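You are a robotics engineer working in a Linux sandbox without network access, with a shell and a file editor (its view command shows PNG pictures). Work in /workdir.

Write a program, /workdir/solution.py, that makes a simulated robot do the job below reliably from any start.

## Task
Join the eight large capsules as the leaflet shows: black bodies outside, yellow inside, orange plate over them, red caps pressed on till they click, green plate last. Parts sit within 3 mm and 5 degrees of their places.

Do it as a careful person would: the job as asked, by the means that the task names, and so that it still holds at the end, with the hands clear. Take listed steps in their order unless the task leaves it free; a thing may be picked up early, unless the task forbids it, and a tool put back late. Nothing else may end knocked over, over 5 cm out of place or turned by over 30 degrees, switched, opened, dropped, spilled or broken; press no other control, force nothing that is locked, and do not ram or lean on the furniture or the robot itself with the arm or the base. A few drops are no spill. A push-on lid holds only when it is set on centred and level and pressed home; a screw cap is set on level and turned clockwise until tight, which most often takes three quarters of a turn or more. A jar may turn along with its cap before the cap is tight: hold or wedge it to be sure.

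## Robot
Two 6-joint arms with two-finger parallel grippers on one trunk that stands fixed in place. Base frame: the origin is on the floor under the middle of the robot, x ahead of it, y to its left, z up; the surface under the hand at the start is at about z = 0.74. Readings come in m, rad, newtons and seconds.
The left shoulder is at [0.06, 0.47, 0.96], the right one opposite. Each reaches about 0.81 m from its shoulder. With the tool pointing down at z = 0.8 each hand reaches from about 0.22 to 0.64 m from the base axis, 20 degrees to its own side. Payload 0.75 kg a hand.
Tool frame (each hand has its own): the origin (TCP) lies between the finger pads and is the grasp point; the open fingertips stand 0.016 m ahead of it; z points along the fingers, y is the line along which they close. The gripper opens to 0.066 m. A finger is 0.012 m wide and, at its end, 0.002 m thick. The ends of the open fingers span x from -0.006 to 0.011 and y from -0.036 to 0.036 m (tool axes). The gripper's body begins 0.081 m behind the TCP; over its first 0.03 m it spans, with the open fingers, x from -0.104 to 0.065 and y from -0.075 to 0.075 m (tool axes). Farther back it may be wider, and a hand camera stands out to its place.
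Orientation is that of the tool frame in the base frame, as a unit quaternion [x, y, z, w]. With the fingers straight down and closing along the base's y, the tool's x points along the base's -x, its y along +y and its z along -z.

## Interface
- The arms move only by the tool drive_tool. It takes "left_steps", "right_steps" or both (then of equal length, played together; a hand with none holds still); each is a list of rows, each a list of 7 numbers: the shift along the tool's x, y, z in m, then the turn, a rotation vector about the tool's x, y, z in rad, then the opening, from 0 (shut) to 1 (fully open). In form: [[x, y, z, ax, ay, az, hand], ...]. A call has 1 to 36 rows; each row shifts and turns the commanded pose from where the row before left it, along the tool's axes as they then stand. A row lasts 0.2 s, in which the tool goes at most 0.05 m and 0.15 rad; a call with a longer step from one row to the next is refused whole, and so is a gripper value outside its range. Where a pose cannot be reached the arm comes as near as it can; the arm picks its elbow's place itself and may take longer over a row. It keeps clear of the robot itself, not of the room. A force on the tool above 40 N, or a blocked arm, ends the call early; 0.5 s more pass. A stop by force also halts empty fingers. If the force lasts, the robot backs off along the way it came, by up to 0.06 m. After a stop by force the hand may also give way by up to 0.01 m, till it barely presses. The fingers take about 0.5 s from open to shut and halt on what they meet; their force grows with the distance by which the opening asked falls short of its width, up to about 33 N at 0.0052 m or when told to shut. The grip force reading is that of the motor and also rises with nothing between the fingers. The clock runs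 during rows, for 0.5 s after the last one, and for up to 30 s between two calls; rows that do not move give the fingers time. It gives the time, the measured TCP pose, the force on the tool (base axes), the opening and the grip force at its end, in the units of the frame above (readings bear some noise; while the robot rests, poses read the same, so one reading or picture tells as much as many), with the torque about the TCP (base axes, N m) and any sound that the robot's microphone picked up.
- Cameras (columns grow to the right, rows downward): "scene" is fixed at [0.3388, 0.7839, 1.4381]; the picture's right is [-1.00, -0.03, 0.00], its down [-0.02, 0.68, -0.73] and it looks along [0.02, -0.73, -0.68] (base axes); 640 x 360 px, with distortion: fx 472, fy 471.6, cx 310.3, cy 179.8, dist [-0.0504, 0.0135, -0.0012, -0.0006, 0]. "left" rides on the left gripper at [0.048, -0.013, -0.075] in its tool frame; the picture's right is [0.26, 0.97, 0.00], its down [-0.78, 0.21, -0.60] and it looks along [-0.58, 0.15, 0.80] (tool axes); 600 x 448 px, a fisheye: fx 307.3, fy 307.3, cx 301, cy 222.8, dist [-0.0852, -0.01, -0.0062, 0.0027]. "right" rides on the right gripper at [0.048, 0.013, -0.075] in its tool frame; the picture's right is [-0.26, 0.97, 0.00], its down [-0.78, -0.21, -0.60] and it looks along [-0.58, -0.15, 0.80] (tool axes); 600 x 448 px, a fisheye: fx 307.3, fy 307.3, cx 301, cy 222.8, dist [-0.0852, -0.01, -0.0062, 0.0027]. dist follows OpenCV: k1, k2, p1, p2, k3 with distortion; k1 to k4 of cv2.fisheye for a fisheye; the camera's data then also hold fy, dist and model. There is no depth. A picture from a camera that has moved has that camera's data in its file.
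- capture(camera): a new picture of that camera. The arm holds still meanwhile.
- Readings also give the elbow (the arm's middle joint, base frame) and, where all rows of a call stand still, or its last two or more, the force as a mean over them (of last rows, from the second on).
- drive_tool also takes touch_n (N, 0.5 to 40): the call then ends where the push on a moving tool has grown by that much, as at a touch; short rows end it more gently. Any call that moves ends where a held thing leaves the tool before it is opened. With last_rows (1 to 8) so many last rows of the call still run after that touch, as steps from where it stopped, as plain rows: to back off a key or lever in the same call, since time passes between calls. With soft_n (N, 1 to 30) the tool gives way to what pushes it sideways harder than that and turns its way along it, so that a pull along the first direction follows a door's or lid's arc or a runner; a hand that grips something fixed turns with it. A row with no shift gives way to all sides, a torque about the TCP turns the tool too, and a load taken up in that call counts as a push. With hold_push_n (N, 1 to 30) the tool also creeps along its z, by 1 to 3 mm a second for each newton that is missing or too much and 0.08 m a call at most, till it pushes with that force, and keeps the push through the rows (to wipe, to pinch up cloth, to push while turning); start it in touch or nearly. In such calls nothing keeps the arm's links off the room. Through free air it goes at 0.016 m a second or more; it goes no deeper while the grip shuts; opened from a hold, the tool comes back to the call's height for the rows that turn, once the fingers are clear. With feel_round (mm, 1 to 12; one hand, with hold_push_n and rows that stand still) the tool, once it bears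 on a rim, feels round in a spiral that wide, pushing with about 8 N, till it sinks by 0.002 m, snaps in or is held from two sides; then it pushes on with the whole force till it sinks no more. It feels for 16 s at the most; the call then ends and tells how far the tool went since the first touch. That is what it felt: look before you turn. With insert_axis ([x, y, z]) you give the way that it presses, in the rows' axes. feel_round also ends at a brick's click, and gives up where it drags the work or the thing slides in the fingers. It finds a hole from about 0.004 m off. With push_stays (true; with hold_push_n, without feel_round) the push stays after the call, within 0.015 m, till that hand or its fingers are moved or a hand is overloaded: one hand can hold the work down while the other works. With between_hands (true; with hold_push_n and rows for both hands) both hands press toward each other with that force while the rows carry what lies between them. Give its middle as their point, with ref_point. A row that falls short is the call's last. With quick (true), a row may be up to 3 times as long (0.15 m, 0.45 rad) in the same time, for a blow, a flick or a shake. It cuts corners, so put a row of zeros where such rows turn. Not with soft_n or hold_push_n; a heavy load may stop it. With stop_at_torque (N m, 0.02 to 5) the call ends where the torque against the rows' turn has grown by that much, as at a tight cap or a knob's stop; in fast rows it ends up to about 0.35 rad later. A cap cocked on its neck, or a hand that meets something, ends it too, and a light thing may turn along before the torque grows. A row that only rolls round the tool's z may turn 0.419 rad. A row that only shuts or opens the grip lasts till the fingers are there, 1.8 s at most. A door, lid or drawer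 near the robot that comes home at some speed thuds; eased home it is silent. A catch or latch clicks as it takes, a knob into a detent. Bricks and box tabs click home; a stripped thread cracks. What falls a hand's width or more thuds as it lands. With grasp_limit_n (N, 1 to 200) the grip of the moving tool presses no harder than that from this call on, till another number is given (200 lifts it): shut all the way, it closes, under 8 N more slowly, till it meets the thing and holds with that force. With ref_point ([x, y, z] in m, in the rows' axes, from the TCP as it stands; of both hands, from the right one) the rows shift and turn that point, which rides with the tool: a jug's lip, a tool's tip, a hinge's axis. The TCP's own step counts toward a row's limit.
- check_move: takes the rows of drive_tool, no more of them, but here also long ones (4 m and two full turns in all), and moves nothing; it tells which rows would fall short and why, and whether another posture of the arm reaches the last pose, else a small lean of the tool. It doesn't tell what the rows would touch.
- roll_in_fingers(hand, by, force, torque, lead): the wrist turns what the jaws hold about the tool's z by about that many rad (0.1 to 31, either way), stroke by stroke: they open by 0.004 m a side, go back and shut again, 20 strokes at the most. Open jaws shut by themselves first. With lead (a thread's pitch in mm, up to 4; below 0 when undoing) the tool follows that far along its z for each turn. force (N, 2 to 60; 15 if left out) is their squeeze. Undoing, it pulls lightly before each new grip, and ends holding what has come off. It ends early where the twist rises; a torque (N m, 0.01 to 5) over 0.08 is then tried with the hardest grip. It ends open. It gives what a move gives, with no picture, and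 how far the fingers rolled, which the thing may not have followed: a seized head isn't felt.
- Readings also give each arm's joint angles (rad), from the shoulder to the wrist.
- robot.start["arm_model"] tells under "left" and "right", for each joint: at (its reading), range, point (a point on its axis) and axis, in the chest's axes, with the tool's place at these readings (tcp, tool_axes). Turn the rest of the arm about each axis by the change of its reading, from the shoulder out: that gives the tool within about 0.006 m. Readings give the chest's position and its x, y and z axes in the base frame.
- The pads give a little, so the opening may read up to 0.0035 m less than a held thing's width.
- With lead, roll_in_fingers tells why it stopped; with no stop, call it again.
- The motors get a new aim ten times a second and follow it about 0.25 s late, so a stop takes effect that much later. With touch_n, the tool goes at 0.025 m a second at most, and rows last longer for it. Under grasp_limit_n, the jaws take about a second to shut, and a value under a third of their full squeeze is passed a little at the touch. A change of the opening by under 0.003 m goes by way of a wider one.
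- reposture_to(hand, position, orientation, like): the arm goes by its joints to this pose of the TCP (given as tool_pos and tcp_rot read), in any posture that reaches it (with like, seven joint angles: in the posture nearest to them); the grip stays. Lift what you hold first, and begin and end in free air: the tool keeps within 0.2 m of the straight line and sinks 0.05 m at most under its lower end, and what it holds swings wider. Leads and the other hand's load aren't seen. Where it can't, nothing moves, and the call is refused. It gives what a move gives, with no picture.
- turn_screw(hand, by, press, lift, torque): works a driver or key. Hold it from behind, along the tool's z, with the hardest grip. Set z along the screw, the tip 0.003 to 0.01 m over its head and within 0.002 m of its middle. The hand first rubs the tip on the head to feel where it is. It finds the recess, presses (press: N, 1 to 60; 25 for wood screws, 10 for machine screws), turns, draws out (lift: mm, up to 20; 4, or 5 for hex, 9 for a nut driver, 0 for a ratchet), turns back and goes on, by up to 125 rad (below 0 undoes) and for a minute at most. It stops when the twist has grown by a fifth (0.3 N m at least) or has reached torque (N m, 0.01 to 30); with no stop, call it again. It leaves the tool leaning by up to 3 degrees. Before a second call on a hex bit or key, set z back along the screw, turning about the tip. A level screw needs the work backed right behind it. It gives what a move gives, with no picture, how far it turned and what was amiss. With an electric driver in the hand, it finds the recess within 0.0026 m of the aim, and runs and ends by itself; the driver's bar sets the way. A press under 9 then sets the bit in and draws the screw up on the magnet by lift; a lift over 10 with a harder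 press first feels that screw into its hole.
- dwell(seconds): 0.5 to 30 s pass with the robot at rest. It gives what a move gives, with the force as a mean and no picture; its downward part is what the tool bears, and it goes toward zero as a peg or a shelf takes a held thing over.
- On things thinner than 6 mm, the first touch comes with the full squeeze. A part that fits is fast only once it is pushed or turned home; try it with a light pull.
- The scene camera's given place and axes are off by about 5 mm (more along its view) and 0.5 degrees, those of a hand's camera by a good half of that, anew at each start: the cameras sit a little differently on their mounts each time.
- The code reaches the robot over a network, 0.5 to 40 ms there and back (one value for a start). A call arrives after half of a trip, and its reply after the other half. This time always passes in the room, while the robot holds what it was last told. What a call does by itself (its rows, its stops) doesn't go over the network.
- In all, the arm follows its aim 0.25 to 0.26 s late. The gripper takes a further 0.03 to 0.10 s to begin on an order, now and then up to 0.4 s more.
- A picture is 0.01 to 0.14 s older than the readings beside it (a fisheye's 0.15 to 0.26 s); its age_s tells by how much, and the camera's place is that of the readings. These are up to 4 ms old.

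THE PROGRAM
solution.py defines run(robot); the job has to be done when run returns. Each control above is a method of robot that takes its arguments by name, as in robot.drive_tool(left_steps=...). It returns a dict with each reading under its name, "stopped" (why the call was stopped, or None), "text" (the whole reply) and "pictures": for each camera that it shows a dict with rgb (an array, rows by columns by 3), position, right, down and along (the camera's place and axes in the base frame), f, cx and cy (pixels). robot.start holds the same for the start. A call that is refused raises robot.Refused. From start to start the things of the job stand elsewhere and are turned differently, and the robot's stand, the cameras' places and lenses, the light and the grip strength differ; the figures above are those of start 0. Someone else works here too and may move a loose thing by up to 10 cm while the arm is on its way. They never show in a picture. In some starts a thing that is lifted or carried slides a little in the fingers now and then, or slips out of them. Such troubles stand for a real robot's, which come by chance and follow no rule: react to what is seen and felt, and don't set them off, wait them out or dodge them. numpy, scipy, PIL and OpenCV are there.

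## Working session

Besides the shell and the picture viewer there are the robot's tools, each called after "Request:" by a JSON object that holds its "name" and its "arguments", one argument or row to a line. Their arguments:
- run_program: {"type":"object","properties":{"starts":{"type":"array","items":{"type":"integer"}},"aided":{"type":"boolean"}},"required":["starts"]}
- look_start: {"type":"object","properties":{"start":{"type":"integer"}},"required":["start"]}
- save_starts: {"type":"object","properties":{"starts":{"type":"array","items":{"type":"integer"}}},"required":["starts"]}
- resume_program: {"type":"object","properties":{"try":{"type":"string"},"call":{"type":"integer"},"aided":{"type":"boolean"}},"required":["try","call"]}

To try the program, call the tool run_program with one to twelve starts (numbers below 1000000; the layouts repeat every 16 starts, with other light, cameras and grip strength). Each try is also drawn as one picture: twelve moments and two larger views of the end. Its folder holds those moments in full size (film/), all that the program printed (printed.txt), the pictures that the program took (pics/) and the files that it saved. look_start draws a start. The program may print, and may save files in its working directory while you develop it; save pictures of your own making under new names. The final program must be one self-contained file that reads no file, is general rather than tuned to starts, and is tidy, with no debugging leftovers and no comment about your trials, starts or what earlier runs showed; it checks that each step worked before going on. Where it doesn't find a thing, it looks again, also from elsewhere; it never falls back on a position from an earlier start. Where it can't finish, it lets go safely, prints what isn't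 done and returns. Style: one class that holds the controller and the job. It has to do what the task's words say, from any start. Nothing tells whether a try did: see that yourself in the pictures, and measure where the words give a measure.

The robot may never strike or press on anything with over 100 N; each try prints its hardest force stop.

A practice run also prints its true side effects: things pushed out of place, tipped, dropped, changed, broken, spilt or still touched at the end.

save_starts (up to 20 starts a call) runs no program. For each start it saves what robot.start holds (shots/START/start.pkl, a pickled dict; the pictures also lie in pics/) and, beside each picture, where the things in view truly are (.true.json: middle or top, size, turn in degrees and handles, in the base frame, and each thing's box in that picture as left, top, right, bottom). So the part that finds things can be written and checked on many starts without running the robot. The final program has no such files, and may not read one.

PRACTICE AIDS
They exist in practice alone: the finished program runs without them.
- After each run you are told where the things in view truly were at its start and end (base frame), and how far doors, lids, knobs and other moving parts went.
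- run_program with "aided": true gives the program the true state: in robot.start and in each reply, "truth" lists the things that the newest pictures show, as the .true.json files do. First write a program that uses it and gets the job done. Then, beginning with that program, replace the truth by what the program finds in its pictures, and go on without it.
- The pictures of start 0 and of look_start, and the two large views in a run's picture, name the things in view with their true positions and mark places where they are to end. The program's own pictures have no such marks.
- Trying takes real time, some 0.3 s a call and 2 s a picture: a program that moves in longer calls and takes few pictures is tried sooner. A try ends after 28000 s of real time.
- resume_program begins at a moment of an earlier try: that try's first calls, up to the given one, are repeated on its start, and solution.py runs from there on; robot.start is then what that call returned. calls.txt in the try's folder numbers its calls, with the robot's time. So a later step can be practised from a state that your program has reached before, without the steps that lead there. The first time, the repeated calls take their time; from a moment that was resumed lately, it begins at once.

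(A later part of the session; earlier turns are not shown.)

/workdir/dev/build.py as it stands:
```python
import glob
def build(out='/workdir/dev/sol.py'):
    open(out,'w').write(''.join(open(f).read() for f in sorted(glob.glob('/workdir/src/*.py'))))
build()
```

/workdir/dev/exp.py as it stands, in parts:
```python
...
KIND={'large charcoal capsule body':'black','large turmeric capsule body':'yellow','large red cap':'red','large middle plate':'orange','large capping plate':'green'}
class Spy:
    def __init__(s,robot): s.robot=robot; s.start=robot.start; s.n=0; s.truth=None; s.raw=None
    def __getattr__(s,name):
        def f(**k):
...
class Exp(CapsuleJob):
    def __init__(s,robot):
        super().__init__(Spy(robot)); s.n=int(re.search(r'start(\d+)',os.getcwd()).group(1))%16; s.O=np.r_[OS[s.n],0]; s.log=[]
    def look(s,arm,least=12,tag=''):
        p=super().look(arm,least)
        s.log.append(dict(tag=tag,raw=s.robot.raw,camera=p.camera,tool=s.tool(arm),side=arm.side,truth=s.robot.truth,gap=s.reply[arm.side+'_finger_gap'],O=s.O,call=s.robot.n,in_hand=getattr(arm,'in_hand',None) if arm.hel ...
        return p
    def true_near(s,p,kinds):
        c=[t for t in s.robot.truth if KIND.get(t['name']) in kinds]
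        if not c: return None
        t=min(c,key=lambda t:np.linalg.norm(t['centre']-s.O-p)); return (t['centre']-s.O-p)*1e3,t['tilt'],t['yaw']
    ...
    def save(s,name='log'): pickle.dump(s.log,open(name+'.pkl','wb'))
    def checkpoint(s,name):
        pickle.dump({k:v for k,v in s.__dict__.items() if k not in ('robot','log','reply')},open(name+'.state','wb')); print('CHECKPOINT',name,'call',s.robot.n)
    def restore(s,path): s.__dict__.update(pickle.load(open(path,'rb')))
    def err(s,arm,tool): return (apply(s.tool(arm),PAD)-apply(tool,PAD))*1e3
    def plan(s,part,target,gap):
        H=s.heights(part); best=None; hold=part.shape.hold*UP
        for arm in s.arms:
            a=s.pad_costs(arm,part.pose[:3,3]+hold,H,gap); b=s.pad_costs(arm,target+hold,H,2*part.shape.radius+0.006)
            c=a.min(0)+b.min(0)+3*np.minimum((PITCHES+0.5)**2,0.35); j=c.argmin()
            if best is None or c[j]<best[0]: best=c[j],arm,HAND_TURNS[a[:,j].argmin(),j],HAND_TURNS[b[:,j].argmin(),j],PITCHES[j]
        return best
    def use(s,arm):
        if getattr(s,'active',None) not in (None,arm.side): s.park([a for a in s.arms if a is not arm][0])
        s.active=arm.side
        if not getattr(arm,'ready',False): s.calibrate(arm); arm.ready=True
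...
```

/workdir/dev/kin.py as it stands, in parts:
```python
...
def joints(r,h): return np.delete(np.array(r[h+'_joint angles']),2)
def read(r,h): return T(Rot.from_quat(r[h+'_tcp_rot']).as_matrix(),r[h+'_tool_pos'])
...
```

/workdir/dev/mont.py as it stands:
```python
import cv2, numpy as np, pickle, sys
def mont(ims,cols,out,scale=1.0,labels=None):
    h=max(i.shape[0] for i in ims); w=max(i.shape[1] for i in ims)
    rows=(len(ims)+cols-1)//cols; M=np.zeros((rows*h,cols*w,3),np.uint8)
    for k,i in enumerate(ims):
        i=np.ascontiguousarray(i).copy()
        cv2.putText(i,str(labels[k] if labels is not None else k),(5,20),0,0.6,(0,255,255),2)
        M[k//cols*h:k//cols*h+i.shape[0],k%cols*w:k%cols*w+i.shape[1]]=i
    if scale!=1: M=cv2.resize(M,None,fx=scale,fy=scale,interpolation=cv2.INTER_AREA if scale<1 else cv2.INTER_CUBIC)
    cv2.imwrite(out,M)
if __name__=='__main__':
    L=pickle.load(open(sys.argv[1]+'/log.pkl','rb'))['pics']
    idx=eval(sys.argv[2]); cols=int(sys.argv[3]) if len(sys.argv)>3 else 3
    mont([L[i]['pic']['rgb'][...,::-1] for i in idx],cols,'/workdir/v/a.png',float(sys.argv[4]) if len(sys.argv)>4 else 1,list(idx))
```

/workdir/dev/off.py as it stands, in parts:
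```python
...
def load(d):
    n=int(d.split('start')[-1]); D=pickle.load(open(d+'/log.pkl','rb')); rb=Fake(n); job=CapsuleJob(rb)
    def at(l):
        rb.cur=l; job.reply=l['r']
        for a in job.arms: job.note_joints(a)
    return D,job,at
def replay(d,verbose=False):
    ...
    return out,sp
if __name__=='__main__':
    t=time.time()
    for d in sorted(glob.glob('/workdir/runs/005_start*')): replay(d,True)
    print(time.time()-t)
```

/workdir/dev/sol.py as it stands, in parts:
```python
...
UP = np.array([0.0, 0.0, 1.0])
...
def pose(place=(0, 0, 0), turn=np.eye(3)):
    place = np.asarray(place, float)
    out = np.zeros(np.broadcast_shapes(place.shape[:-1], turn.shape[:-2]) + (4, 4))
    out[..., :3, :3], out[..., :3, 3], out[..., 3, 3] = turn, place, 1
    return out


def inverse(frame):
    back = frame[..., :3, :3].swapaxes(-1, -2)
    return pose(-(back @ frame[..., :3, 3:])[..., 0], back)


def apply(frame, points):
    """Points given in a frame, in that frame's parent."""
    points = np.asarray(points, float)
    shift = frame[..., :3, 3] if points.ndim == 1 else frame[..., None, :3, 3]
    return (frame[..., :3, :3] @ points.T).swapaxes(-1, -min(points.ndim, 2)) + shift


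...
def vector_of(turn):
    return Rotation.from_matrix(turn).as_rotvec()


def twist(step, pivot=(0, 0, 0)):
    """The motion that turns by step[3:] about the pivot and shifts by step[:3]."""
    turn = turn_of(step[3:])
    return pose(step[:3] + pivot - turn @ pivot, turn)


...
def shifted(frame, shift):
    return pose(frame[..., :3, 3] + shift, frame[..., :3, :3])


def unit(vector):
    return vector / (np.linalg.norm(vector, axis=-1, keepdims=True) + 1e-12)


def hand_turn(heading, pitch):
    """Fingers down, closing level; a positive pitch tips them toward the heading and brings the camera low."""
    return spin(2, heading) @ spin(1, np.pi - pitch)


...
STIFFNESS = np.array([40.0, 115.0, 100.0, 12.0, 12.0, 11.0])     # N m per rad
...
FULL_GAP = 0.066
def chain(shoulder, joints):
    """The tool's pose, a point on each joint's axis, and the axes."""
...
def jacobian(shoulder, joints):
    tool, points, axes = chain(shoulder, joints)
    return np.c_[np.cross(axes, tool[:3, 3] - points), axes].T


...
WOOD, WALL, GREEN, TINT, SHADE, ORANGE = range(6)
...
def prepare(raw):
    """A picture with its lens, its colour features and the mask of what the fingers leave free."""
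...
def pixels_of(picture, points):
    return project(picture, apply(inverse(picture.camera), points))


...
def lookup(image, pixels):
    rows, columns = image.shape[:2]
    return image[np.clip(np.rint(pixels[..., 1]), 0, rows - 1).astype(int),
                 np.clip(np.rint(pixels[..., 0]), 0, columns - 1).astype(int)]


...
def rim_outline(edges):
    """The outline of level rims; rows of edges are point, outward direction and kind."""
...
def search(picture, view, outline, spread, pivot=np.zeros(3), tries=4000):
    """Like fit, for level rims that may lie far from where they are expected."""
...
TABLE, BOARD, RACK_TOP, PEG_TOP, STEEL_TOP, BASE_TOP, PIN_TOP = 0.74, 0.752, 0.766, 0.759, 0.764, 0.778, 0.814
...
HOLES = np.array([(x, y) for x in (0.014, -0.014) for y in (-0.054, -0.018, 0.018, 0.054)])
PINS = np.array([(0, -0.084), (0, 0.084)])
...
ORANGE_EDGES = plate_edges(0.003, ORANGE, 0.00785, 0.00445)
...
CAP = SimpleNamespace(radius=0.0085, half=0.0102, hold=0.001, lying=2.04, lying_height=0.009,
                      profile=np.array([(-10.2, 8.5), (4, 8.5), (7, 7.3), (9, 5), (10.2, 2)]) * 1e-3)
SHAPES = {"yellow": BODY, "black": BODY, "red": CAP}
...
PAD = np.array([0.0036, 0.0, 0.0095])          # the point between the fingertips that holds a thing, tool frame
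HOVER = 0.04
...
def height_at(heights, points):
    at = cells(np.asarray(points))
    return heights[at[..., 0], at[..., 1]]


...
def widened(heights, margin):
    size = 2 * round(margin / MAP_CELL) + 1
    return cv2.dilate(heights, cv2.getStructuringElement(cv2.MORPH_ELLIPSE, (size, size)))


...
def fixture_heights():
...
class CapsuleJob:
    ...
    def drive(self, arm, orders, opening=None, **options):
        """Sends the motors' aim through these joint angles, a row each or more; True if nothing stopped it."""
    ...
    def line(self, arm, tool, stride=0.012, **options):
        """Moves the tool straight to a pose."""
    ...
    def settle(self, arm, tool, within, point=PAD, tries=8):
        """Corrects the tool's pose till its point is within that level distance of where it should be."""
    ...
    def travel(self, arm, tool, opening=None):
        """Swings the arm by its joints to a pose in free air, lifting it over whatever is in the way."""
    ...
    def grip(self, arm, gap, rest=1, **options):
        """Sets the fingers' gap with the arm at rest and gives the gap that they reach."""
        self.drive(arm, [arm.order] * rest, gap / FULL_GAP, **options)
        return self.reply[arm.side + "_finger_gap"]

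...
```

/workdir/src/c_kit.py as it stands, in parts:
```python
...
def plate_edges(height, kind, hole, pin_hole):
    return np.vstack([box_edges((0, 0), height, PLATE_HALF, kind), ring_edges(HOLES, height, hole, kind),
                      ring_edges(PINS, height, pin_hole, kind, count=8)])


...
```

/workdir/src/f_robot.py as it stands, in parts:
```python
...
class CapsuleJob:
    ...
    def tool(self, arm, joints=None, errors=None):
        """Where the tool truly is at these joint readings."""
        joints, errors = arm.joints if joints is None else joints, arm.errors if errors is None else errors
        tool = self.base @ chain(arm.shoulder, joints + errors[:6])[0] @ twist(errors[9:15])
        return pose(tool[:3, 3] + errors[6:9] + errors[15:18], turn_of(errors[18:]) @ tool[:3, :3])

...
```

```bash
cd /workdir; cat > dev/e1.py <<'EOF'
from exp import *
from mont import mont
L=pickle.load(open('/workdir/runs/014_start0/log.pkl','rb'))
print([(i,l['tag']) for i,l in enumerate(L)][-20:])
ims=[L[i]['raw']['rgb'][...,::-1] for i in (-9,-5,-3,-1)]
mont(ims,2,'/workdir/v/a.png',1.3)
EOF
cd dev; python build.py; python e1.py
```

```text
[(47, 'over'), (48, 'above'), (49, 'released'), (50, 'after'), (51, 'hover'), (52, 'around'), (53, 'gripped'), (54, 'lifted'), (55, 'over'), (56, 'above'), (57, 'released'), (58, 'after'), (59, 'hover'), (60, 'around'), (61, 'gripped'), (62, 'lifted'), (63, 'over'), (64, 'above'), (65, 'released'), (66, 'after')]
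```

View /workdir/v/a.png

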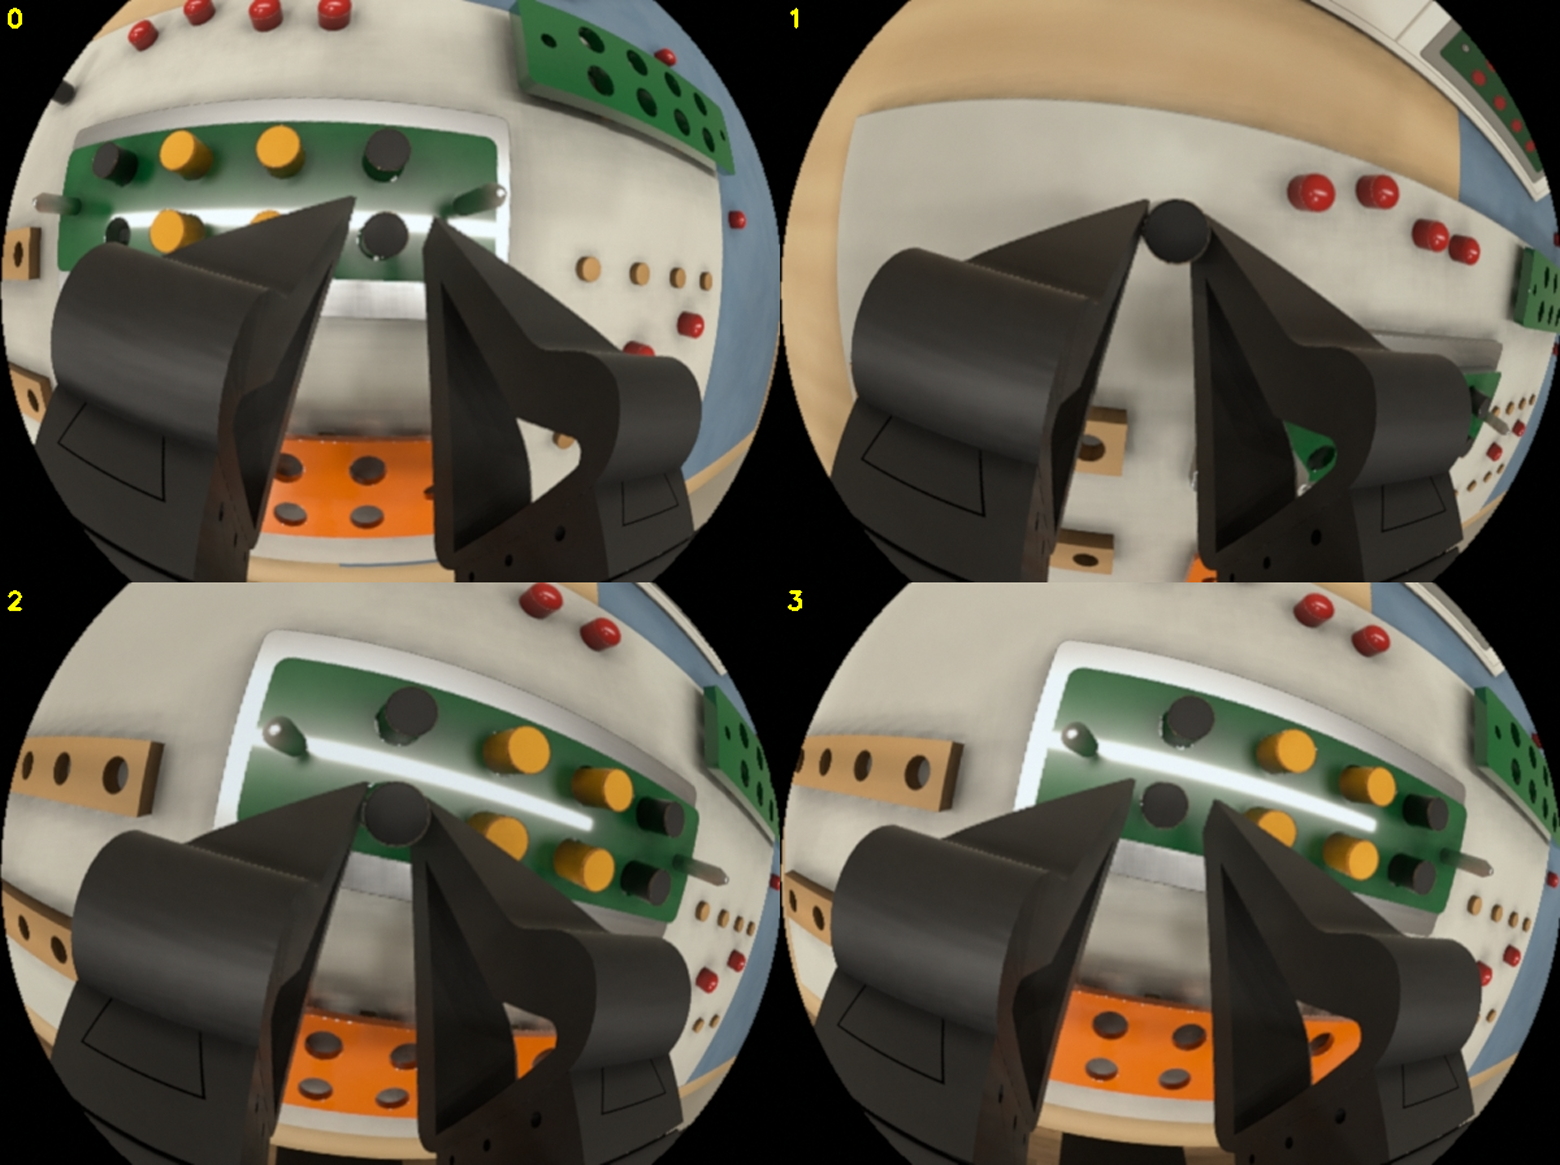

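```bash
cd /workdir; cat >> dev/exp.py <<'EOF'
    def fit_plate(s,p,kind,pose0,spread):
        edges=ORANGE_EDGES if kind=='orange' else plate_edges(0.0065,GREEN,0.0087,0.00445)
        f=search(p,inverse(p.camera)@pose0,rim_outline(edges),np.diag(spread))
        return pose0@twist(f.step),f
    def show(s,T): return np.r_[T[:3,3]*1e3,np.degrees(vector_of(T[:3,:3]))]
    def relax(s,arm,opening=None,rest=1,**k): s.drive(arm,[arm.joints]*rest,opening,**k)
    def F(s,arm): return np.array(s.reply.get(arm.side+'_mean force') or s.reply[arm.side+'_wrist_force'])
    def settle_part(s,arm,goal,pts,within,tries=10):
        for k in range(tries):
            now=s.tool(arm)@arm.in_hand; miss=apply(now,pts)-apply(goal,pts)
            print('     settle',k,(miss*1e3).ravel())
            if np.hypot(*miss[:,:2].T).max()<within and abs(miss[:,2]).max()<0.002: return True
            s.line(arm,goal@inverse(arm.in_hand),rest=1)
    def plate_pick(s,arm,plate,heading,pitch,offset=0.0,dz=0.0):
        R=hand_turn(heading,pitch); G=pose(apply(plate.pose,np.array([0,offset,dz]))-R@PAD,R)
        s.travel(arm,shifted(G,0.04*UP),1.0); p=s.look(arm,tag='hover'); P,f=s.fit_plate(p,plate.kind,plate.pose,[.004,.004,.002,.01,.01,.03])
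        print('plate',s.show(P),int(f.score),round(f.share,2),'truth',s.show(plate.pose),'look',int(p.found.score))
        s.line(arm,G); s.settle(arm,G,0.001); print('err',s.err(arm,G)); s.relax(arm,rest=2); print('err',s.err(arm,G)); s.look(arm,tag='around')
        w=s.grip(arm,0,4); print('gap',w,s.reply[arm.side+'_gripper_force'],s.err(arm,G)); arm.in_hand=inverse(s.tool(arm))@plate.pose; arm.held=plate
        s.line(arm,shifted(G,0.055*UP)); s.in_hand_plate(arm,'lifted')
    def in_hand_plate(s,arm,tag):
        p=s.look(arm,tag=tag); P0=s.tool(arm)@arm.in_hand; P,f=s.fit_plate(p,arm.held.kind,P0,[.002,.002,.002,.03,.03,.02]); arm.in_hand=inverse(s.tool(arm))@P
        print(tag,'look',int(p.found.score),p.found.step[:3]*1e3,'plate',s.show(P),'step',f.step*1e3,int(f.score),round(f.share,2),s.true_near(P[:3,3],[arm.held.kind]))
EOF
cat > solution.py <<'EOF'
import sys; sys.path.insert(0,'/workdir/dev')
from exp import *
def run(robot):
    s=Exp(robot); s.restore('/workdir/runs/014_start0/bodies.state'); arm=s.arms[0]
    try:
        plate=[t for t in s.things if t.kind=='orange'][0]; plate.pose=pose(plate.pose[:3,3])
        s.plate_pick(arm,plate,np.pi/2,-0.4,0.0,0.0005)
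        pins=np.c_[PINS,[0,0]]
        A=pose((0,0,PIN_TOP+0.008)); s.travel(arm,shifted(A,0.01*UP)@inverse(arm.in_hand)); s.in_hand_plate(arm,'over')
        s.settle_part(arm,A,pins,0.0012); s.in_hand_plate(arm,'above'); s.settle_part(arm,A,pins,0.001)
        for z in (0.812,0.805,0.799,0.794,0.788,0.782):
            s.line(arm,pose((0,0,z))@inverse(arm.in_hand),stride=0.004,learn=0); print(z,s.show(s.tool(arm)@arm.in_hand),s.F(arm)); s.in_hand_plate(arm,'down')
        s.grip(arm,0.066,3); arm.held=None; s.look(arm,tag='released'); s.line(arm,shifted(s.tool(arm),0.05*UP)); p=s.look(arm,tag='after')
        plate.pose=pose((0,0,.781)); P,f=s.fit_plate(p,'orange',plate.pose,[.002,.002,.005,.03,.03,.02]); print(s.show(P),int(f.score),s.true_near(P[:3,3],['orange']))
        s.checkpoint('orange')
    finally: s.save()
EOF
```

```text
(no output)
```

Request:
{"name": "resume_program", "arguments": {
  "try": "014_start0",
  "call": 234,
  "aided": true
}}

```text
start 0: the program crashed; ended at 269 s after 0 calls; force stops 0; side effects: none; picture: runs/015_start0/film.png
truly, at the start (base frame, m): large charcoal capsule body middle [0.464, 0.371, 0.757], turned 73.0 degrees; large turmeric capsule body middle [0.247, 0.027, 0.757], turned -11.0 degrees; large turmeric capsule body middle [0.278, 0.096, 0.769], turned -41.0 degrees; large charcoal capsule body middle [0.501, 0.209, 0.769], turned -117.0 degrees; large charcoal capsule body middle [0.338, 0.333, 0.757], turned 119.0 degrees; large turmeric capsule body middle [0.258, 0.229, 0.757], turned 29.0 degrees; large turmeric capsule body middle [0.518, 0.335, 0.757], turned 127.0 degrees; large charcoal capsule body middle [0.548, 0.153, 0.769], turned -35.0 degrees; large middle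 plate middle [0.345, 0.01, 0.767], turned -90.0 degrees; large capping plate middle [0.56, -0.203, 0.77], turned -90.0 degrees; large red cap middle [0.626, -0.261, 0.75], turned 163.0 degrees; large red cap middle [0.421, -0.246, 0.762], turned 117.0 degrees; large red cap middle [0.404, -0.192, 0.762], turned 146.0 degrees; large red cap middle [0.58, 0.057, 0.762], turned 12.0 degrees; large red cap middle [0.568, 0.016, 0.762], turned -108.0 degrees; large red cap middle [0.571, 0.092, 0.762], turned -118.0 degrees
truly, at the end (base frame, m): large charcoal capsule body middle [0.484, -0.043, 0.781], turned -156.0 degrees; large turmeric capsule body middle [0.484, -0.008, 0.781], turned 148.0 degrees; large turmeric capsule body middle [0.484, 0.028, 0.781], turned 179.0 degrees; large charcoal capsule body middle [0.485, 0.063, 0.781], turned 87.0 degrees; large charcoal capsule body middle [0.457, -0.044, 0.781], turned -36.0 degrees; large turmeric capsule body middle [0.456, -0.008, 0.781], turned -127.0 degrees; large turmeric capsule body middle [0.456, 0.029, 0.781], turned -33.0 degrees; large charcoal capsule body middle [0.456, 0.065, 0.781], turned -37.0 degrees; large middle plate middle [0.345, 0.01, 0.767], turned -90.0 degrees; large capping plate middle [0.56, -0.203, 0.77], turned -90.0 degrees; large red cap middle [0.626, -0.261, 0.75], turned 163.0 degrees; large red cap middle [0.421, -0.246, 0.762], turned 117.0 degrees; large red cap middle [0.404, -0.192, 0.762], turned 146.0 degrees; large red cap middle [0.506, -0.346, 0.75], turned 20.0 degrees; large red cap middle [0.58, 0.057, 0.762], turned 12.0 degrees; large red cap middle [0.568, 0.016, 0.762], turned -108.0 degrees
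Traceback (most recent call last):
  File "solution.py", line 4, in run
    s=Exp(robot); s.restore('/workdir/runs/014_start0/bodies.state'); arm=s.arms[0]
  File "/workdir/dev/exp.py", line 20, in __init__
    super().__init__(Spy(robot)); s.n=int(re.search(r'start(\d+)',os.getcwd()).group(1))%16; s.O=np.r_[OS[s.n],0]; s.log=[]
    ~~~~~~~~~~~~~~~~^^^^^^^^^^^^
  File "/workdir/dev/sol.py", line 485, in __init__
    self.arms = [self.new_arm(side) for side in ("left", "right")]
                 ~~~~~~~~~~~~^^^^^^
  File "/workdir/dev/sol.py", line 500, in new_arm
    arm.mount = inverse(arm.aim) @ prepare(self.reply["pictures"][side]).camera
                                           ~~~~~~~~~~~~~~~~~~~~~~^^^^^^
KeyError: 'right'
```

```bash
cd /workdir; python - <<'EOF'
s=open('dev/exp.py').read()
s=s.replace("""    def __init__(s,robot):
        super().__init__(Spy(robot)); s.n""","""    def __init__(s,robot,state=None):
        if state: s.robot=Spy(robot); s.reply=robot.start; s.restore(state)
        else: super().__init__(Spy(robot))
        s.n""")
open('dev/exp.py','w').write(s)
s=open('solution.py').read()
s=s.replace("s=Exp(robot); s.restore('/workdir/runs/014_start0/bodies.state')","s=Exp(robot,'/workdir/runs/014_start0/bodies.state')")
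open('solution.py','w').write(s)
EOF
```

```text
(no output)
```

Request:
{"name": "resume_program", "arguments": {
  "try": "014_start0",
  "call": 234,
  "aided": true
}}

```text
start 0: the program ran to its end; ended at 303 s after 32 calls; force stops 0; side effects: none; picture: runs/016_start0/film.png
truly, at the start (base frame, m): large charcoal capsule body middle [0.464, 0.371, 0.757], turned 73.0 degrees; large turmeric capsule body middle [0.247, 0.027, 0.757], turned -11.0 degrees; large turmeric capsule body middle [0.278, 0.096, 0.769], turned -41.0 degrees; large charcoal capsule body middle [0.501, 0.209, 0.769], turned -117.0 degrees; large charcoal capsule body middle [0.338, 0.333, 0.757], turned 119.0 degrees; large turmeric capsule body middle [0.258, 0.229, 0.757], turned 29.0 degrees; large turmeric capsule body middle [0.518, 0.335, 0.757], turned 127.0 degrees; large charcoal capsule body middle [0.548, 0.153, 0.769], turned -35.0 degrees; large middle plate middle [0.345, 0.01, 0.767], turned -90.0 degrees; large capping plate middle [0.56, -0.203, 0.77], turned -90.0 degrees; large red cap middle [0.626, -0.261, 0.75], turned 163.0 degrees; large red cap middle [0.421, -0.246, 0.762], turned 117.0 degrees; large red cap middle [0.404, -0.192, 0.762], turned 146.0 degrees; large red cap middle [0.58, 0.057, 0.762], turned 12.0 degrees; large red cap middle [0.568, 0.016, 0.762], turned -108.0 degrees; large red cap middle [0.571, 0.092, 0.762], turned -118.0 degrees
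truly, at the end (base frame, m): large charcoal capsule body middle [0.484, -0.043, 0.781], turned -156.0 degrees; large turmeric capsule body middle [0.484, -0.008, 0.781], turned 148.0 degrees; large turmeric capsule body middle [0.484, 0.028, 0.781], turned 179.0 degrees; large charcoal capsule body middle [0.485, 0.063, 0.781], turned 88.0 degrees; large charcoal capsule body middle [0.457, -0.044, 0.781], turned -36.0 degrees; large turmeric capsule body middle [0.456, -0.008, 0.781], turned -127.0 degrees; large turmeric capsule body middle [0.456, 0.029, 0.781], turned -33.0 degrees; large charcoal capsule body middle [0.456, 0.065, 0.781], turned -37.0 degrees; large middle plate middle [0.47, 0.01, 0.781], turned -90.0 degrees; large capping plate middle [0.56, -0.203, 0.77], turned -90.0 degrees; large red cap middle [0.626, -0.261, 0.75], turned 163.0 degrees; large red cap middle [0.404, -0.192, 0.762], turned 146.0 degrees; large red cap middle [0.506, -0.346, 0.75], turned 20.0 degrees; large red cap middle [0.58, 0.057, 0.762], turned 12.0 degrees; large red cap middle [0.568, 0.016, 0.762], turned -108.0 degrees; large red cap middle [0.571, 0.092, 0.762], turned -118.0 degrees
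plate [-125.    -0.2  766.8   -0.    -0.1    0. ] 77 0.53 truth [-125.    0.  767.    0.    0.    0.] look 137
err [ 0.7 -0.3 -0.1]
err [ 0.2 -0.1  0. ]
gap 0.0567 33.1 [-0.2 -0.2 -0.2]
lifted look 108 [0.2 0.1 0.2] plate [-126.8    0.8  821.     0.3   -0.1    0.1] step [-0.3 -0.1 -0.1  0.5  0.8 -3. ] 55 0.42 (array([-0.2,  0.2,  0. ]), 0, -90.0)
over look 113 [-0.   0.2 -0.4] plate [ -0.4  -0.6 832.7  -0.2  -0.1  -0.5] step [-0.  -0.   0.2 -1.2 -4.7  0.8] 61 0.45 (array([0.4, 0.6, 0.3]), 0, -91.0)
     settle 0 [-1.2 -0.5 11.   0.4 -0.6 10.4]
     settle 1 [ 0.  -1.3  1.4  0.  -1.3 -0. ]
     settle 2 [-1.9 -1.  -0.6 -1.1 -1.  -1. ]
     settle 3 [ 0.1 -0.  -1.1  0.6 -0.  -0.6]
above look 91 [-0.   0.  -0.1] plate [  0.4   0.  821.3   0.1  -0.2  -0.1] step [ 0.   0.1  0.1 -0.6 -3.   0. ] 56 0.42 (array([-0.4, -0. , -0.3]), 0, -90.0)
     settle 0 [ 0.2  0.  -0.9  0.6  0.  -0.6]
0.812 [  0.4  -1.1 812.5  -0.1   0.1  -0.2] [-0.4  0.4  2. ]
down look 88 [-0.  -0.  -0.1] plate [  0.5  -1.1 812.7  -0.1  -0.2  -0.2] step [-0.  -0.   0.1  0.6 -4.3  0.1] 53 0.4 (array([ 0.5,  0.1, -0.7]), 1, -90.0)
0.805 [  0.7  -0.9 805.8  -0.1   0.1   0. ] [ 1.1 -0.6  3.2]
down look 77 [-0.  -0.  -0.1] plate [  0.7  -0.9 805.9  -0.2  -0.    0. ] step [-0.  -0.1 -0.  -1.2 -2.4  0. ] 55 0.41 (array([ 0.3, -0.1,  0.1]), 1, -90.0)
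0.799 [ -0.5   0.  798.4  -0.    0.2  -0. ] [-3.8  2.3  1.8]
down look 52 [-0.  0.  0.] plate [ -0.5   0.1 798.3  -0.1   0.1  -0.1] step [-0.   0.1 -0.  -0.4 -0.4 -0.1] 53 0.4 (array([ 0.5, -0.1, -0.3]), 1, -90.0)
0.794 [ -0.1   0.1 793.1   0.1   0.2   0.1] [-6.   5.5  1.5]
down look 48 [-0.1  0.1  0.1] plate [ -0.2   0.1 793.3  -0.1   0.    0. ] step [-0.1 -0.   0.2 -2.6 -3.  -0.6] 35 0.26 (array([ 0.2, -0.1, -0.3]), 1, -90.0)
0.788 [ -0.5   0.4 787.4   0.1   0.1  -0.2] [-9.3  6.6  2.5]
down look 53 [-0.1  0.1  0.1] plate [ -0.3   0.4 787.1   0.1   0.1  -0.2] step [ 0.   0.1 -0.2  0.  -0.3  0.2] 42 0.32 (array([ 0.3,  0.6, -0.1]), 1, -90.0)
0.782 [  0.8  -0.8 786.4  -0.3  -0.3   0. ] [ 3.4 -0.3 10.5]
down look 49 [ 0.  -0.  -0.1] plate [  0.8  -0.7 786.4  -0.3  -0.2  -0. ] step [-0.   0.1 -0.  -0.   1.9 -0.1] 41 0.31 (array([ 0.2,  0.7, -0.4]), 1, -90.0)
[  0.5  -0.2 780.8  -0.1  -0.1  -0. ] 42 (array([-0.5,  0.2,  0.2]), 0, -90.0)
CHECKPOINT orange call 32
```

```bash
cd /workdir; tail -3 runs/016_start0/calls.txt | cut -c1-200; head -3 runs/016_start0/calls.txt | cut -c1-200; cat >> dev/exp.py <<'EOF'
    def push_order(s,arm,joints,F,point=PAD):
        T=chain(arm.shoulder,joints)[0]; Fb=s.base[:3,:3].T@F; w=np.r_[Fb,np.cross(T[:3,:3]@point,Fb)]
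        return joints+jacobian(arm.shoulder,joints).T@w/STIFFNESS
    def cap_true(s,arm):
        c=(s.tool(arm)@arm.in_hand)[:3,3]; return s.true_near(c,['red'])
    def pick2(s,arm,part,R,gap):
        G=pose(part.pose[:3,3]+part.shape.hold*UP-R@PAD,R); n=s.robot.n
        s.travel(arm,shifted(G,HOVER*UP),gap/FULL_GAP); p=s.look(arm,tag='hover')
        s.line(arm,G); s.settle(arm,G,0.0008); e1=s.err(arm,G); s.relax(arm,rest=2); e2=s.err(arm,G); s.look(arm,tag='around')
        s.grip(arm,2*part.shape.radius+0.004); w=s.grip(arm,0,3); s.look(arm,tag='gripped'); arm.in_hand=inverse(s.tool(arm))@part.pose; arm.held=part
        print(' pick',part.kind,'sc',int(p.found.score),'settled',e1,'relaxed',e2,'final',s.err(arm,G),'gap',w,s.true_near(part.pose[:3,3],[part.kind]),s.robot.n-n)
        s.line(arm,shifted(G,HOVER*UP)); s.look(arm,tag='lifted')
        return G
EOF
cat > solution.py <<'EOF'
import sys; sys.path.insert(0,'/workdir/dev')
from exp import *
def run(robot):
    s=Exp(robot,'/workdir/runs/016_start0/orange.state'); arm=s.arms[0]
    try:
        caps=sorted([t for t in s.things if t.kind=='red'],key=lambda t:-t.pose[1,3]); print([t.pose[:3,3]*1e3 for t in caps])
        part=caps[0]; k=2
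        target=np.r_[HOLES[k],0.794]; c,arm,Ra,Rb,pitch=s.plan(part,target,0.036); print('cost %.2f pitch %.2f'%(c,pitch),arm.side)
        s.use(arm); s.pick2(arm,part,Ra,0.036)
        P=pose(target+CAP.hold*UP-Rb@PAD,Rb); s.travel(arm,shifted(P,0.04*UP)); p=s.look(arm,tag='over'); print(s.cap_true(arm))
        A=shifted(P,0.018*UP); s.line(arm,A); s.settle(arm,A,0.0005); s.relax(arm,rest=2); s.look(arm,tag='above'); print(s.err(arm,A),s.cap_true(arm),s.true_near(np.r_[HOLES[k],.781],['yellow']))
        s.checkpoint('above')
        for z in (0.014,0.011,0.008,0.005,0.002,0):
            s.line(arm,shifted(P,z*UP),stride=0.004,learn=0); s.look(arm,tag='down'); print(z,s.err(arm,P),s.F(arm),s.cap_true(arm))
        q=arm.joints.copy()
        for F in (3,6,9,12,16,20,25,30):
            s.drive(arm,[s.push_order(arm,q,-F*UP)]*3); s.look(arm,tag='press'); print(F,s.err(arm,P),(arm.joints-q)*1e3,s.F(arm),s.reply[arm.side+'_moment'],s.cap_true(arm))
            if s.reply['stopped']: break
        s.relax(arm,rest=2); s.grip(arm,0.024,3); arm.held=None; s.line(arm,shifted(s.tool(arm),0.035*UP)); s.look(arm,tag='after'); print(s.true_near(target,['red']))
        part.pose=pose(target); s.checkpoint('cap')
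    finally: s.save()
EOF
```

```text
264 300.8 s capture
265 302.6 s drive_tool
266 302.6 s capture
1 6.6 s drive_tool
2 11.9 s drive_tool
3 12.0 s capture
```

Request:
{"name": "resume_program", "arguments": {
  "try": "016_start0",
  "call": 266,
  "aided": true
}}

```text
start 0: the program ran to its end; ended at 350 s after 57 calls; force stops 1, the hardest at 53 N; side effects: none; picture: runs/017_start0/film.png
truly, at the start (base frame, m): large charcoal capsule body middle [0.464, 0.371, 0.757], turned 73.0 degrees; large turmeric capsule body middle [0.247, 0.027, 0.757], turned -11.0 degrees; large turmeric capsule body middle [0.278, 0.096, 0.769], turned -41.0 degrees; large charcoal capsule body middle [0.501, 0.209, 0.769], turned -117.0 degrees; large charcoal capsule body middle [0.338, 0.333, 0.757], turned 119.0 degrees; large turmeric capsule body middle [0.258, 0.229, 0.757], turned 29.0 degrees; large turmeric capsule body middle [0.518, 0.335, 0.757], turned 127.0 degrees; large charcoal capsule body middle [0.548, 0.153, 0.769], turned -35.0 degrees; large middle plate middle [0.345, 0.01, 0.767], turned -90.0 degrees; large capping plate middle [0.56, -0.203, 0.77], turned -90.0 degrees; large red cap middle [0.626, -0.261, 0.75], turned 163.0 degrees; large red cap middle [0.421, -0.246, 0.762], turned 117.0 degrees; large red cap middle [0.404, -0.192, 0.762], turned 146.0 degrees; large red cap middle [0.58, 0.057, 0.762], turned 12.0 degrees; large red cap middle [0.568, 0.016, 0.762], turned -108.0 degrees; large red cap middle [0.571, 0.092, 0.762], turned -118.0 degrees
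truly, at the end (base frame, m): large charcoal capsule body middle [0.484, -0.043, 0.781], turned -156.0 degrees; large turmeric capsule body middle [0.483, -0.008, 0.781], turned 148.0 degrees; large charcoal capsule body middle [0.484, 0.064, 0.781], turned 87.0 degrees; large charcoal capsule body middle [0.456, -0.044, 0.781], turned -36.0 degrees; large turmeric capsule body middle [0.456, -0.008, 0.781], turned -127.0 degrees; large turmeric capsule body middle [0.455, 0.029, 0.781], turned -34.0 degrees; large charcoal capsule body middle [0.456, 0.065, 0.781], turned -37.0 degrees; large middle plate middle [0.469, 0.011, 0.781], turned -90.0 degrees; large capping plate middle [0.56, -0.203, 0.77], turned -90.0 degrees; large red cap middle [0.626, -0.261, 0.75], turned 163.0 degrees; large red cap middle [0.421, -0.246, 0.762], turned 117.0 degrees; large red cap middle [0.404, -0.192, 0.762], turned 146.0 degrees; large red cap middle [0.506, -0.346, 0.75], turned 20.0 degrees; large red cap middle [0.58, 0.057, 0.762], turned 12.0 degrees; large red cap middle [0.568, 0.016, 0.762], turned -108.0 degrees; large red cap middle [0.484, 0.029, 0.795], turned -111.0 degrees
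[array([101.,  82., 762.]), array([110.,  47., 762.]), array([ 98.,   6., 762.]), array([ -66., -202.,  762.]), array([ -49., -256.,  762.]), array([ 156., -271.,  750.]), array([  36., -356.,  750.])]
cost 0.98 pitch -0.44 left
 pick red sc 80 settled [-0.7 -0.2 -0. ] relaxed [ 1.1 -0.4  1. ] final [0.  0.5 0.7] gap 0.0157 (array([0., 1., 1.]), 2, -125.0) 11
(array([ 85.4, -14.4, -69. ]), 0, -108.0)
[ 0.3 -0.6  0.7] (array([ 83.5, -10.9, -50. ]), 0, -108.0) (array([0., 0., 0.]), 0, 179.0)
CHECKPOINT above call 27
0.014 [ 0.2  1.3 11.8] [ 1.3 -0.5  2.2] (array([ 83.6, -12.8, -43.1]), 0, -108.0)
0.011 [-0.3  1.7  8.7] [-4.3  4.4  2. ] (array([ 84.1, -13.2, -40. ]), 0, -108.0)
0.008 [ 0.8 -0.1  8.5] [-4.8  6.5  2.2] (array([ 83. , -11.4, -39.8]), 0, -108.0)
0.005 [1.1 1.1 4.9] [-3.6  4.5  2.2] (array([ 82.7, -12.6, -36.2]), 0, -108.0)
0.002 [ 1.1 -0.5  2. ] [-5.2  7.2  2.7] (array([ 82.7, -11. , -33.3]), 0, -108.0)
   #38 ['heard: snap']
0 [ 0.7 -0.5  0.5] [ 2.4 -3.9  6.9] (array([ 83.1, -11. , -31.8]), 0, -108.0)
3 [ 0.6 -0.1  0.4] [-0.1 -1.1  3.1  2.  -2.6 -1. ] [ 5.1 -6.2  6.4] [-0.14, -0.11, -0.02] (array([ 83.2, -11.4, -31.6]), 0, -108.0)
6 [-0.3  0.6  0.1] [-0.1 -1.3  2.2 -2.   5.2  0. ] [ 5.4 -7.   9.5] [-0.21, -0.28, -0.03] (array([ 84.1, -12.1, -31.4]), 0, -108.0)
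9 [-1.6  1.4 -0.5] [-1.5 -0.6  0.2 -2.1 16.  -1. ] [  8.9 -10.1  11.9] [-0.37, -0.4, -0.13] (array([ 85.5, -12.9, -30.8]), 0, -108.0)
12 [-3.9  2.8 -2. ] [-3.1  0.2  0.1 -5.4 28.9 -1. ] [ 10.7 -13.2  16.9] [-0.51, -0.35, -0.14] (array([ 87.8, -14.3, -29.3]), 0, -108.0)
16 [-4.9  3.1 -2.4] [-3.9  0.7 -1.  -7.2 35.1 -8. ] [ 12.6 -14.2  25.1] [-0.64, -0.28, -0.21] (array([ 88.8, -14.7, -28.8]), 0, -108.0)
20 [-6.3  4.1 -2.2] [ -4.9   0.3  -4.  -10.3  49.2 -10. ] [ 14.4 -16.7  30.2] [-0.82, -0.4, -0.27] (array([ 90.1, -15.6, -29. ]), 0, -108.0)
   #52 ['stops so far: 1, the hardest at 53 N', 'stopped in row 3 (left hand): the force on the tool passed its limit at 53 N (the readings are from after the stop); the commanded pose is now the measured one']
25 [-6.6  4.7 -1. ] [ -2.   -2.6  -5.5 -24.2  56.5 -12. ] [ 11.1 -12.   35.5] [0.07, 0.18, 0.02] (array([ 90.5, -16.3, -30.3]), 0, -108.0)
   #54 ['stops so far: 1, the hardest at 53 N']
   #55 ['stops so far: 1, the hardest at 53 N']
   #56 ['stops so far: 1, the hardest at 53 N']
(array([ 84., -12., -32.]), 0, -108.0)
CHECKPOINT cap call 57
```

```bash
cd /workdir; cat > dev/e1.py <<'EOF'
from exp import *
from mont import mont
L=pickle.load(open(sys.argv[1]+'/log.pkl','rb'))
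if len(sys.argv)==2: print([(i,l['tag']) for i,l in enumerate(L)]); sys.exit()
idx=eval(sys.argv[2]); crop=eval(sys.argv[5]) if len(sys.argv)>5 else (0,600,0,448)
ims=[L[i]['raw']['rgb'][crop[2]:crop[3],crop[0]:crop[1],::-1] for i in idx]
mont(ims,int(sys.argv[3]),'/workdir/v/a.png',float(sys.argv[4]),[f"{i} {L[i]['tag']}" for i in idx])
EOF
cd dev; python e1.py ../runs/017_start0;  python e1.py ../runs/017_start0 "[1,2,4,5,7,11,17,19]" 4 1.5 "(180,430,60,290)"
```

```text
[(0, 'hover'), (1, 'around'), (2, 'gripped'), (3, 'lifted'), (4, 'over'), (5, 'above'), (6, 'down'), (7, 'down'), (8, 'down'), (9, 'down'), (10, 'down'), (11, 'down'), (12, 'press'), (13, 'press'), (14, 'press'), (15, 'press'), (16, 'press'), (17, 'press'), (18, 'press'), (19, 'after')]
```

View /workdir/v/a.png

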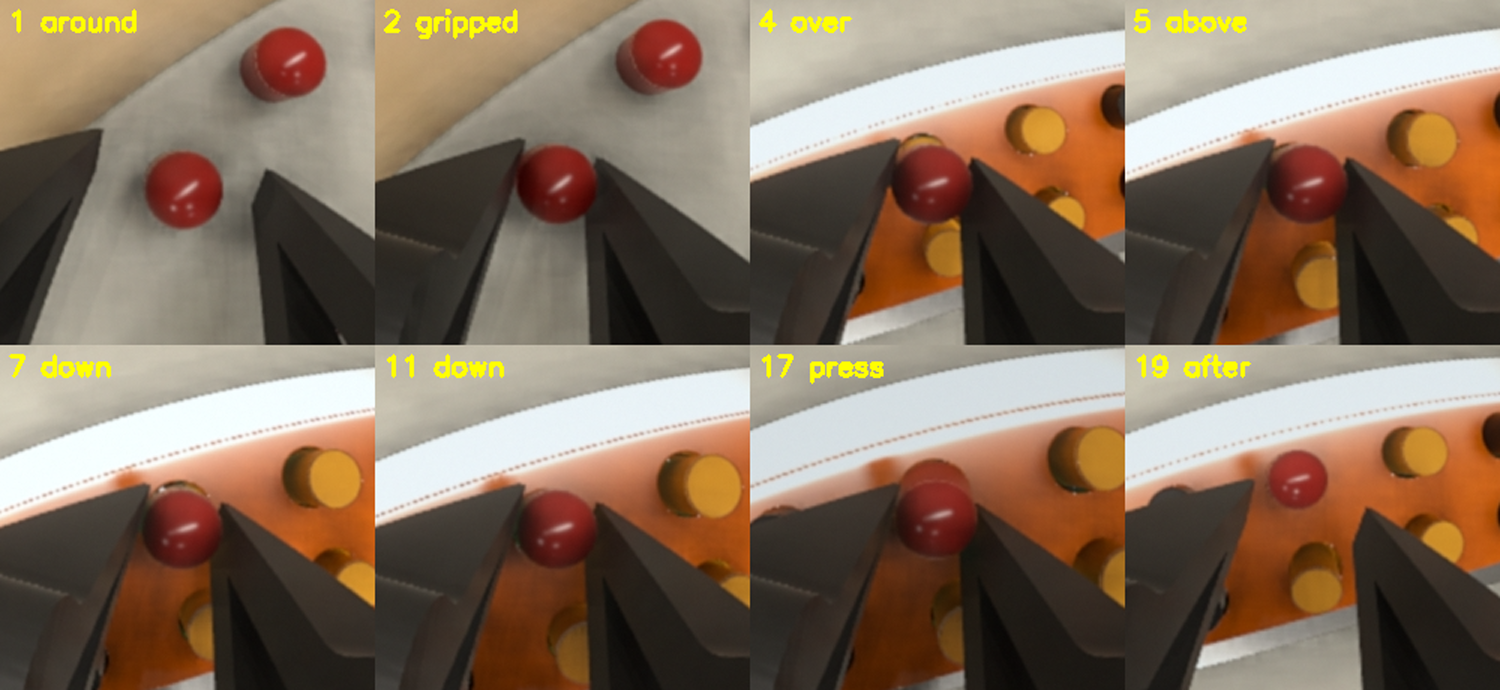

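```bash
cd /workdir
cat > dev/col.py <<'EOF'
from off import *
import exp, os
from exp import KIND
def cache():
    f='/workdir/dev/pics.pkl'
    if os.path.exists(f): return pickle.load(open(f,'rb'))
    out=[]
    for d in sorted(glob.glob('/workdir/runs/005_start*')):
        ps,sp=replay(d)
        for p in ps:
            if p.placed: out.append(dict(run=d[-11:],tag='005',raw=p.l['pic'],camera=p.camera,tool=p.tool,side=p.arm.side,truth=p.l.get('truth') or p.l['r'].get('truth'),O=p.O,gap=p.l['r'][p.arm.side+'_finger_gap'],kind=None,in_hand=None))
    for d in ('014_start0','016_start0','017_start0'):
        for l in pickle.load(open(f'/workdir/runs/{d}/log.pkl','rb')): l['run']=d; out.append(l)
    pickle.dump(out,open(f,'wb')); return out
if __name__=='__main__':
    C=cache(); print(len(C), C[0].keys(), C[0]['truth'][0])
    np.set_printoptions(precision=2)
    from collections import defaultdict
    S=defaultdict(lambda:defaultdict(list))
    gx,gy=np.meshgrid(np.arange(-.19,.12,.01),np.arange(-.31,.31,.01)); G=np.c_[gx.ravel(),gy.ravel(),np.full(gx.size,BOARD)]
    G=G[height_at(widened(fixture_heights(),0.02),G)<BOARD+.001]
    for l in C:
        p=prepare(l['raw']); p.camera=l['camera']; px=pixels_of(p,G); ok=lookup(p.free,px)&(unit(apply(inverse(p.camera),G))[:,2]>0.6)
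        if ok.sum()<40: continue
        w=np.median(lookup(p.features,px[ok]),0); S[l['run']+l['side'][0]]['board'].append(w)
        for t in l['truth'] or []:
            k=KIND[t['name']]; c=np.array(t['centre'])-l['O']
            if k not in SHAPES or unit(apply(inverse(p.camera),c))[2]<0.65: continue
            q=pixels_of(p,c+np.random.uniform(-.003,.003,(20,3)))
            if k=='black' or lookup(p.free,q).all(): S[l['run']+l['side'][0]][k].append(np.median(lookup(p.features,q),0)-w)
    for r,D in S.items():
        print(r,' '.join(f"{k[0:3]} {np.median(v,0)}" for k,v in sorted(D.items())),'sd',np.std(D['board'],0))
EOF
cd dev; python col.py
```

```text
253 dict_keys(['run', 'tag', 'raw', 'camera', 'tool', 'side', 'truth', 'O', 'gap', 'kind', 'in_hand']) {'name': 'large charcoal capsule body', 'centre': [0.596, 0.068, 0.769], 'size': [0.014, 0.014, 0.034], 'yaw': -8.0, 'tilt': 0, 'foot_top_z': [0.752, 0.786]}
/005_start1l bla [-1.15  0.    0.  ] boa [5.3  0.08 0.03] red [-0.74  0.96 -0.46] yel [-0.61  1.06  0.17] sd [0.06 0.01 0.  ]
/005_start1r bla [-1.14 -0.01  0.  ] boa [5.34 0.03 0.02] red [-0.86  0.98 -0.44] yel [-0.66  1.14  0.19] sd [0.05 0.01 0.  ]
005_start11l bla [-1.31  0.05 -0.  ] boa [5.36 0.1  0.02] red [-0.81  0.96 -0.44] yel [-0.52  1.07  0.24] sd [0.03 0.   0.  ]
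005_start11r bla [-1.16  0.09  0.  ] boa [5.37 0.08 0.03] red [-0.67  0.92 -0.43] yel [-0.71  1.03  0.13] sd [0.08 0.01 0.  ]
005_start12l bla [-1.25  0.03 -0.01] boa [5.25 0.25 0.03] red [-0.88  0.9  -0.42] yel [-0.58  1.12  0.17] sd [0.06 0.01 0.  ]
005_start12r bla [-1.09  0.04 -0.02] boa [5.41 0.25 0.04] red [-0.82  0.99 -0.44] yel [-0.56  0.99  0.17] sd [0.08 0.02 0.01]
005_start13l bla [-1.26  0.   -0.01] boa [ 5.29 -0.07  0.05] red [-0.92  0.94 -0.44] yel [-0.7   1.16  0.22] sd [0.08 0.01 0.  ]
005_start13r bla [-1.33  0.03 -0.  ] boa [5.4  0.01 0.02] red [-0.86  0.98 -0.46] yel [-0.53  1.07  0.19] sd [0.05 0.01 0.  ]
005_start14l bla [-1.26  0.05 -0.  ] boa [5.45 0.09 0.03] red [-0.85  1.01 -0.43] yel [-0.62  0.97  0.2 ] sd [0.05 0.01 0.  ]
005_start14r bla [-1.35  0.09 -0.  ] boa [5.43 0.12 0.03] red [-0.78  1.01 -0.45] yel [-0.67  1.15  0.24] sd [0.07 0.02 0.  ]
/005_start3l bla [-1.19  0.04 -0.01] boa [5.5  0.13 0.03] red [-0.68  0.86 -0.4 ] yel [-0.53  1.08  0.21] sd [0.05 0.01 0.  ]
/005_start3r bla [-1.36  0.08 -0.01] boa [5.47 0.16 0.02] red [-0.71  0.97 -0.42] yel [-0.56  1.12  0.22] sd [0.09 0.03 0.  ]
/005_start5l bla [-1.26  0.14  0.  ] boa [5.32 0.03 0.03] red [-0.72  0.87 -0.42] yel [-0.58  1.16  0.22] sd [0.04 0.   0.  ]
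/005_start5r bla [-1.44  0.18  0.  ] boa [5.34 0.05 0.02] red [-0.79  0.92 -0.44] yel [-0.68  1.04  0.17] sd [0.04 0.   0.  ]
/005_start6l bla [-1.27  0.04 -0.  ] boa [5.25 0.19 0.05] red [-0.88  0.92 -0.48] yel [-0.6   1.07  0.21] sd [0.06 0.   0.  ]
/005_start6r bla [-1.4   0.06 -0.01] boa [5.28 0.16 0.04] red [-0.74  0.96 -0.45] yel [-0.63  1.08  0.21] sd [0.04 0.   0.  ]
/005_start7l bla [-1.14  0.1   0.01] boa [5.58 0.04 0.02] red [-0.65  0.88 -0.39] yel [-0.53  1.13  0.19] sd [0.03 0.02 0.01]
/005_start7r bla [-1.4   0.03 -0.01] boa [5.58 0.07 0.02] red [-0.7   0.93 -0.41] yel [-0.47  1.05  0.22] sd [0.04 0.05 0.01]
014_start0l bla [-1.2  -0.03 -0.01] boa [5.26 0.12 0.03] red [-0.77  0.96 -0.44] yel [-0.49  1.16  0.29] sd [0.08 0.02 0.  ]
016_start0l bla [-0.76  0.68 -0.04] boa [5.27 0.12 0.03] red [-0.84  1.07 -0.48] yel [-0.61  1.22  0.27] sd [0.08 0.02 0.  ]
017_start0l bla [-1.34  0.12 -0.03] boa [5.29 0.12 0.03] red [-0.8   1.05 -0.47] yel [-0.83  1.13  0.18] sd [0.06 0.   0.  ]
```

```bash
cd /workdir/dev; cat > e2.py <<'EOF'
from col import *
C=cache(); ims=[];lab=[]
for i,l in enumerate(C):
    if l['tag']!='005': continue
    p=prepare(l['raw']); p.camera=l['camera']
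    for t in l['truth'] or []:
        k=KIND[t['name']]; c=np.array(t['centre'])-l['O']
        if k not in SHAPES or t['tilt']<20: continue
        v=apply(inverse(p.camera),c); d=np.linalg.norm(v); q=pixels_of(p,c)
        if v[2]/d<0.7 or d>0.24 or not lookup(p.free,q): continue
        r=int(0.026/d*307); im=cv2.getRectSubPix(l['raw']['rgb'],(2*r,2*r),tuple(q.astype(float)))
        ims.append(cv2.resize(im[...,::-1],(150,150),interpolation=cv2.INTER_CUBIC)); lab.append(f"{t['tilt']} {int(d*1e3)} {int(np.degrees(np.arccos(unit(p.camera[:3,3]-c)[2])))}")
o=sorted(range(len(ims)),key=lambda i:lab[i]); print(len(o)); o=o[::max(1,len(o)//60)][:60]
mont([ims[i] for i in o],10,'/workdir/v/a.png',1,[lab[i] for i in o])
EOF
python e2.py
```

```text
15
```

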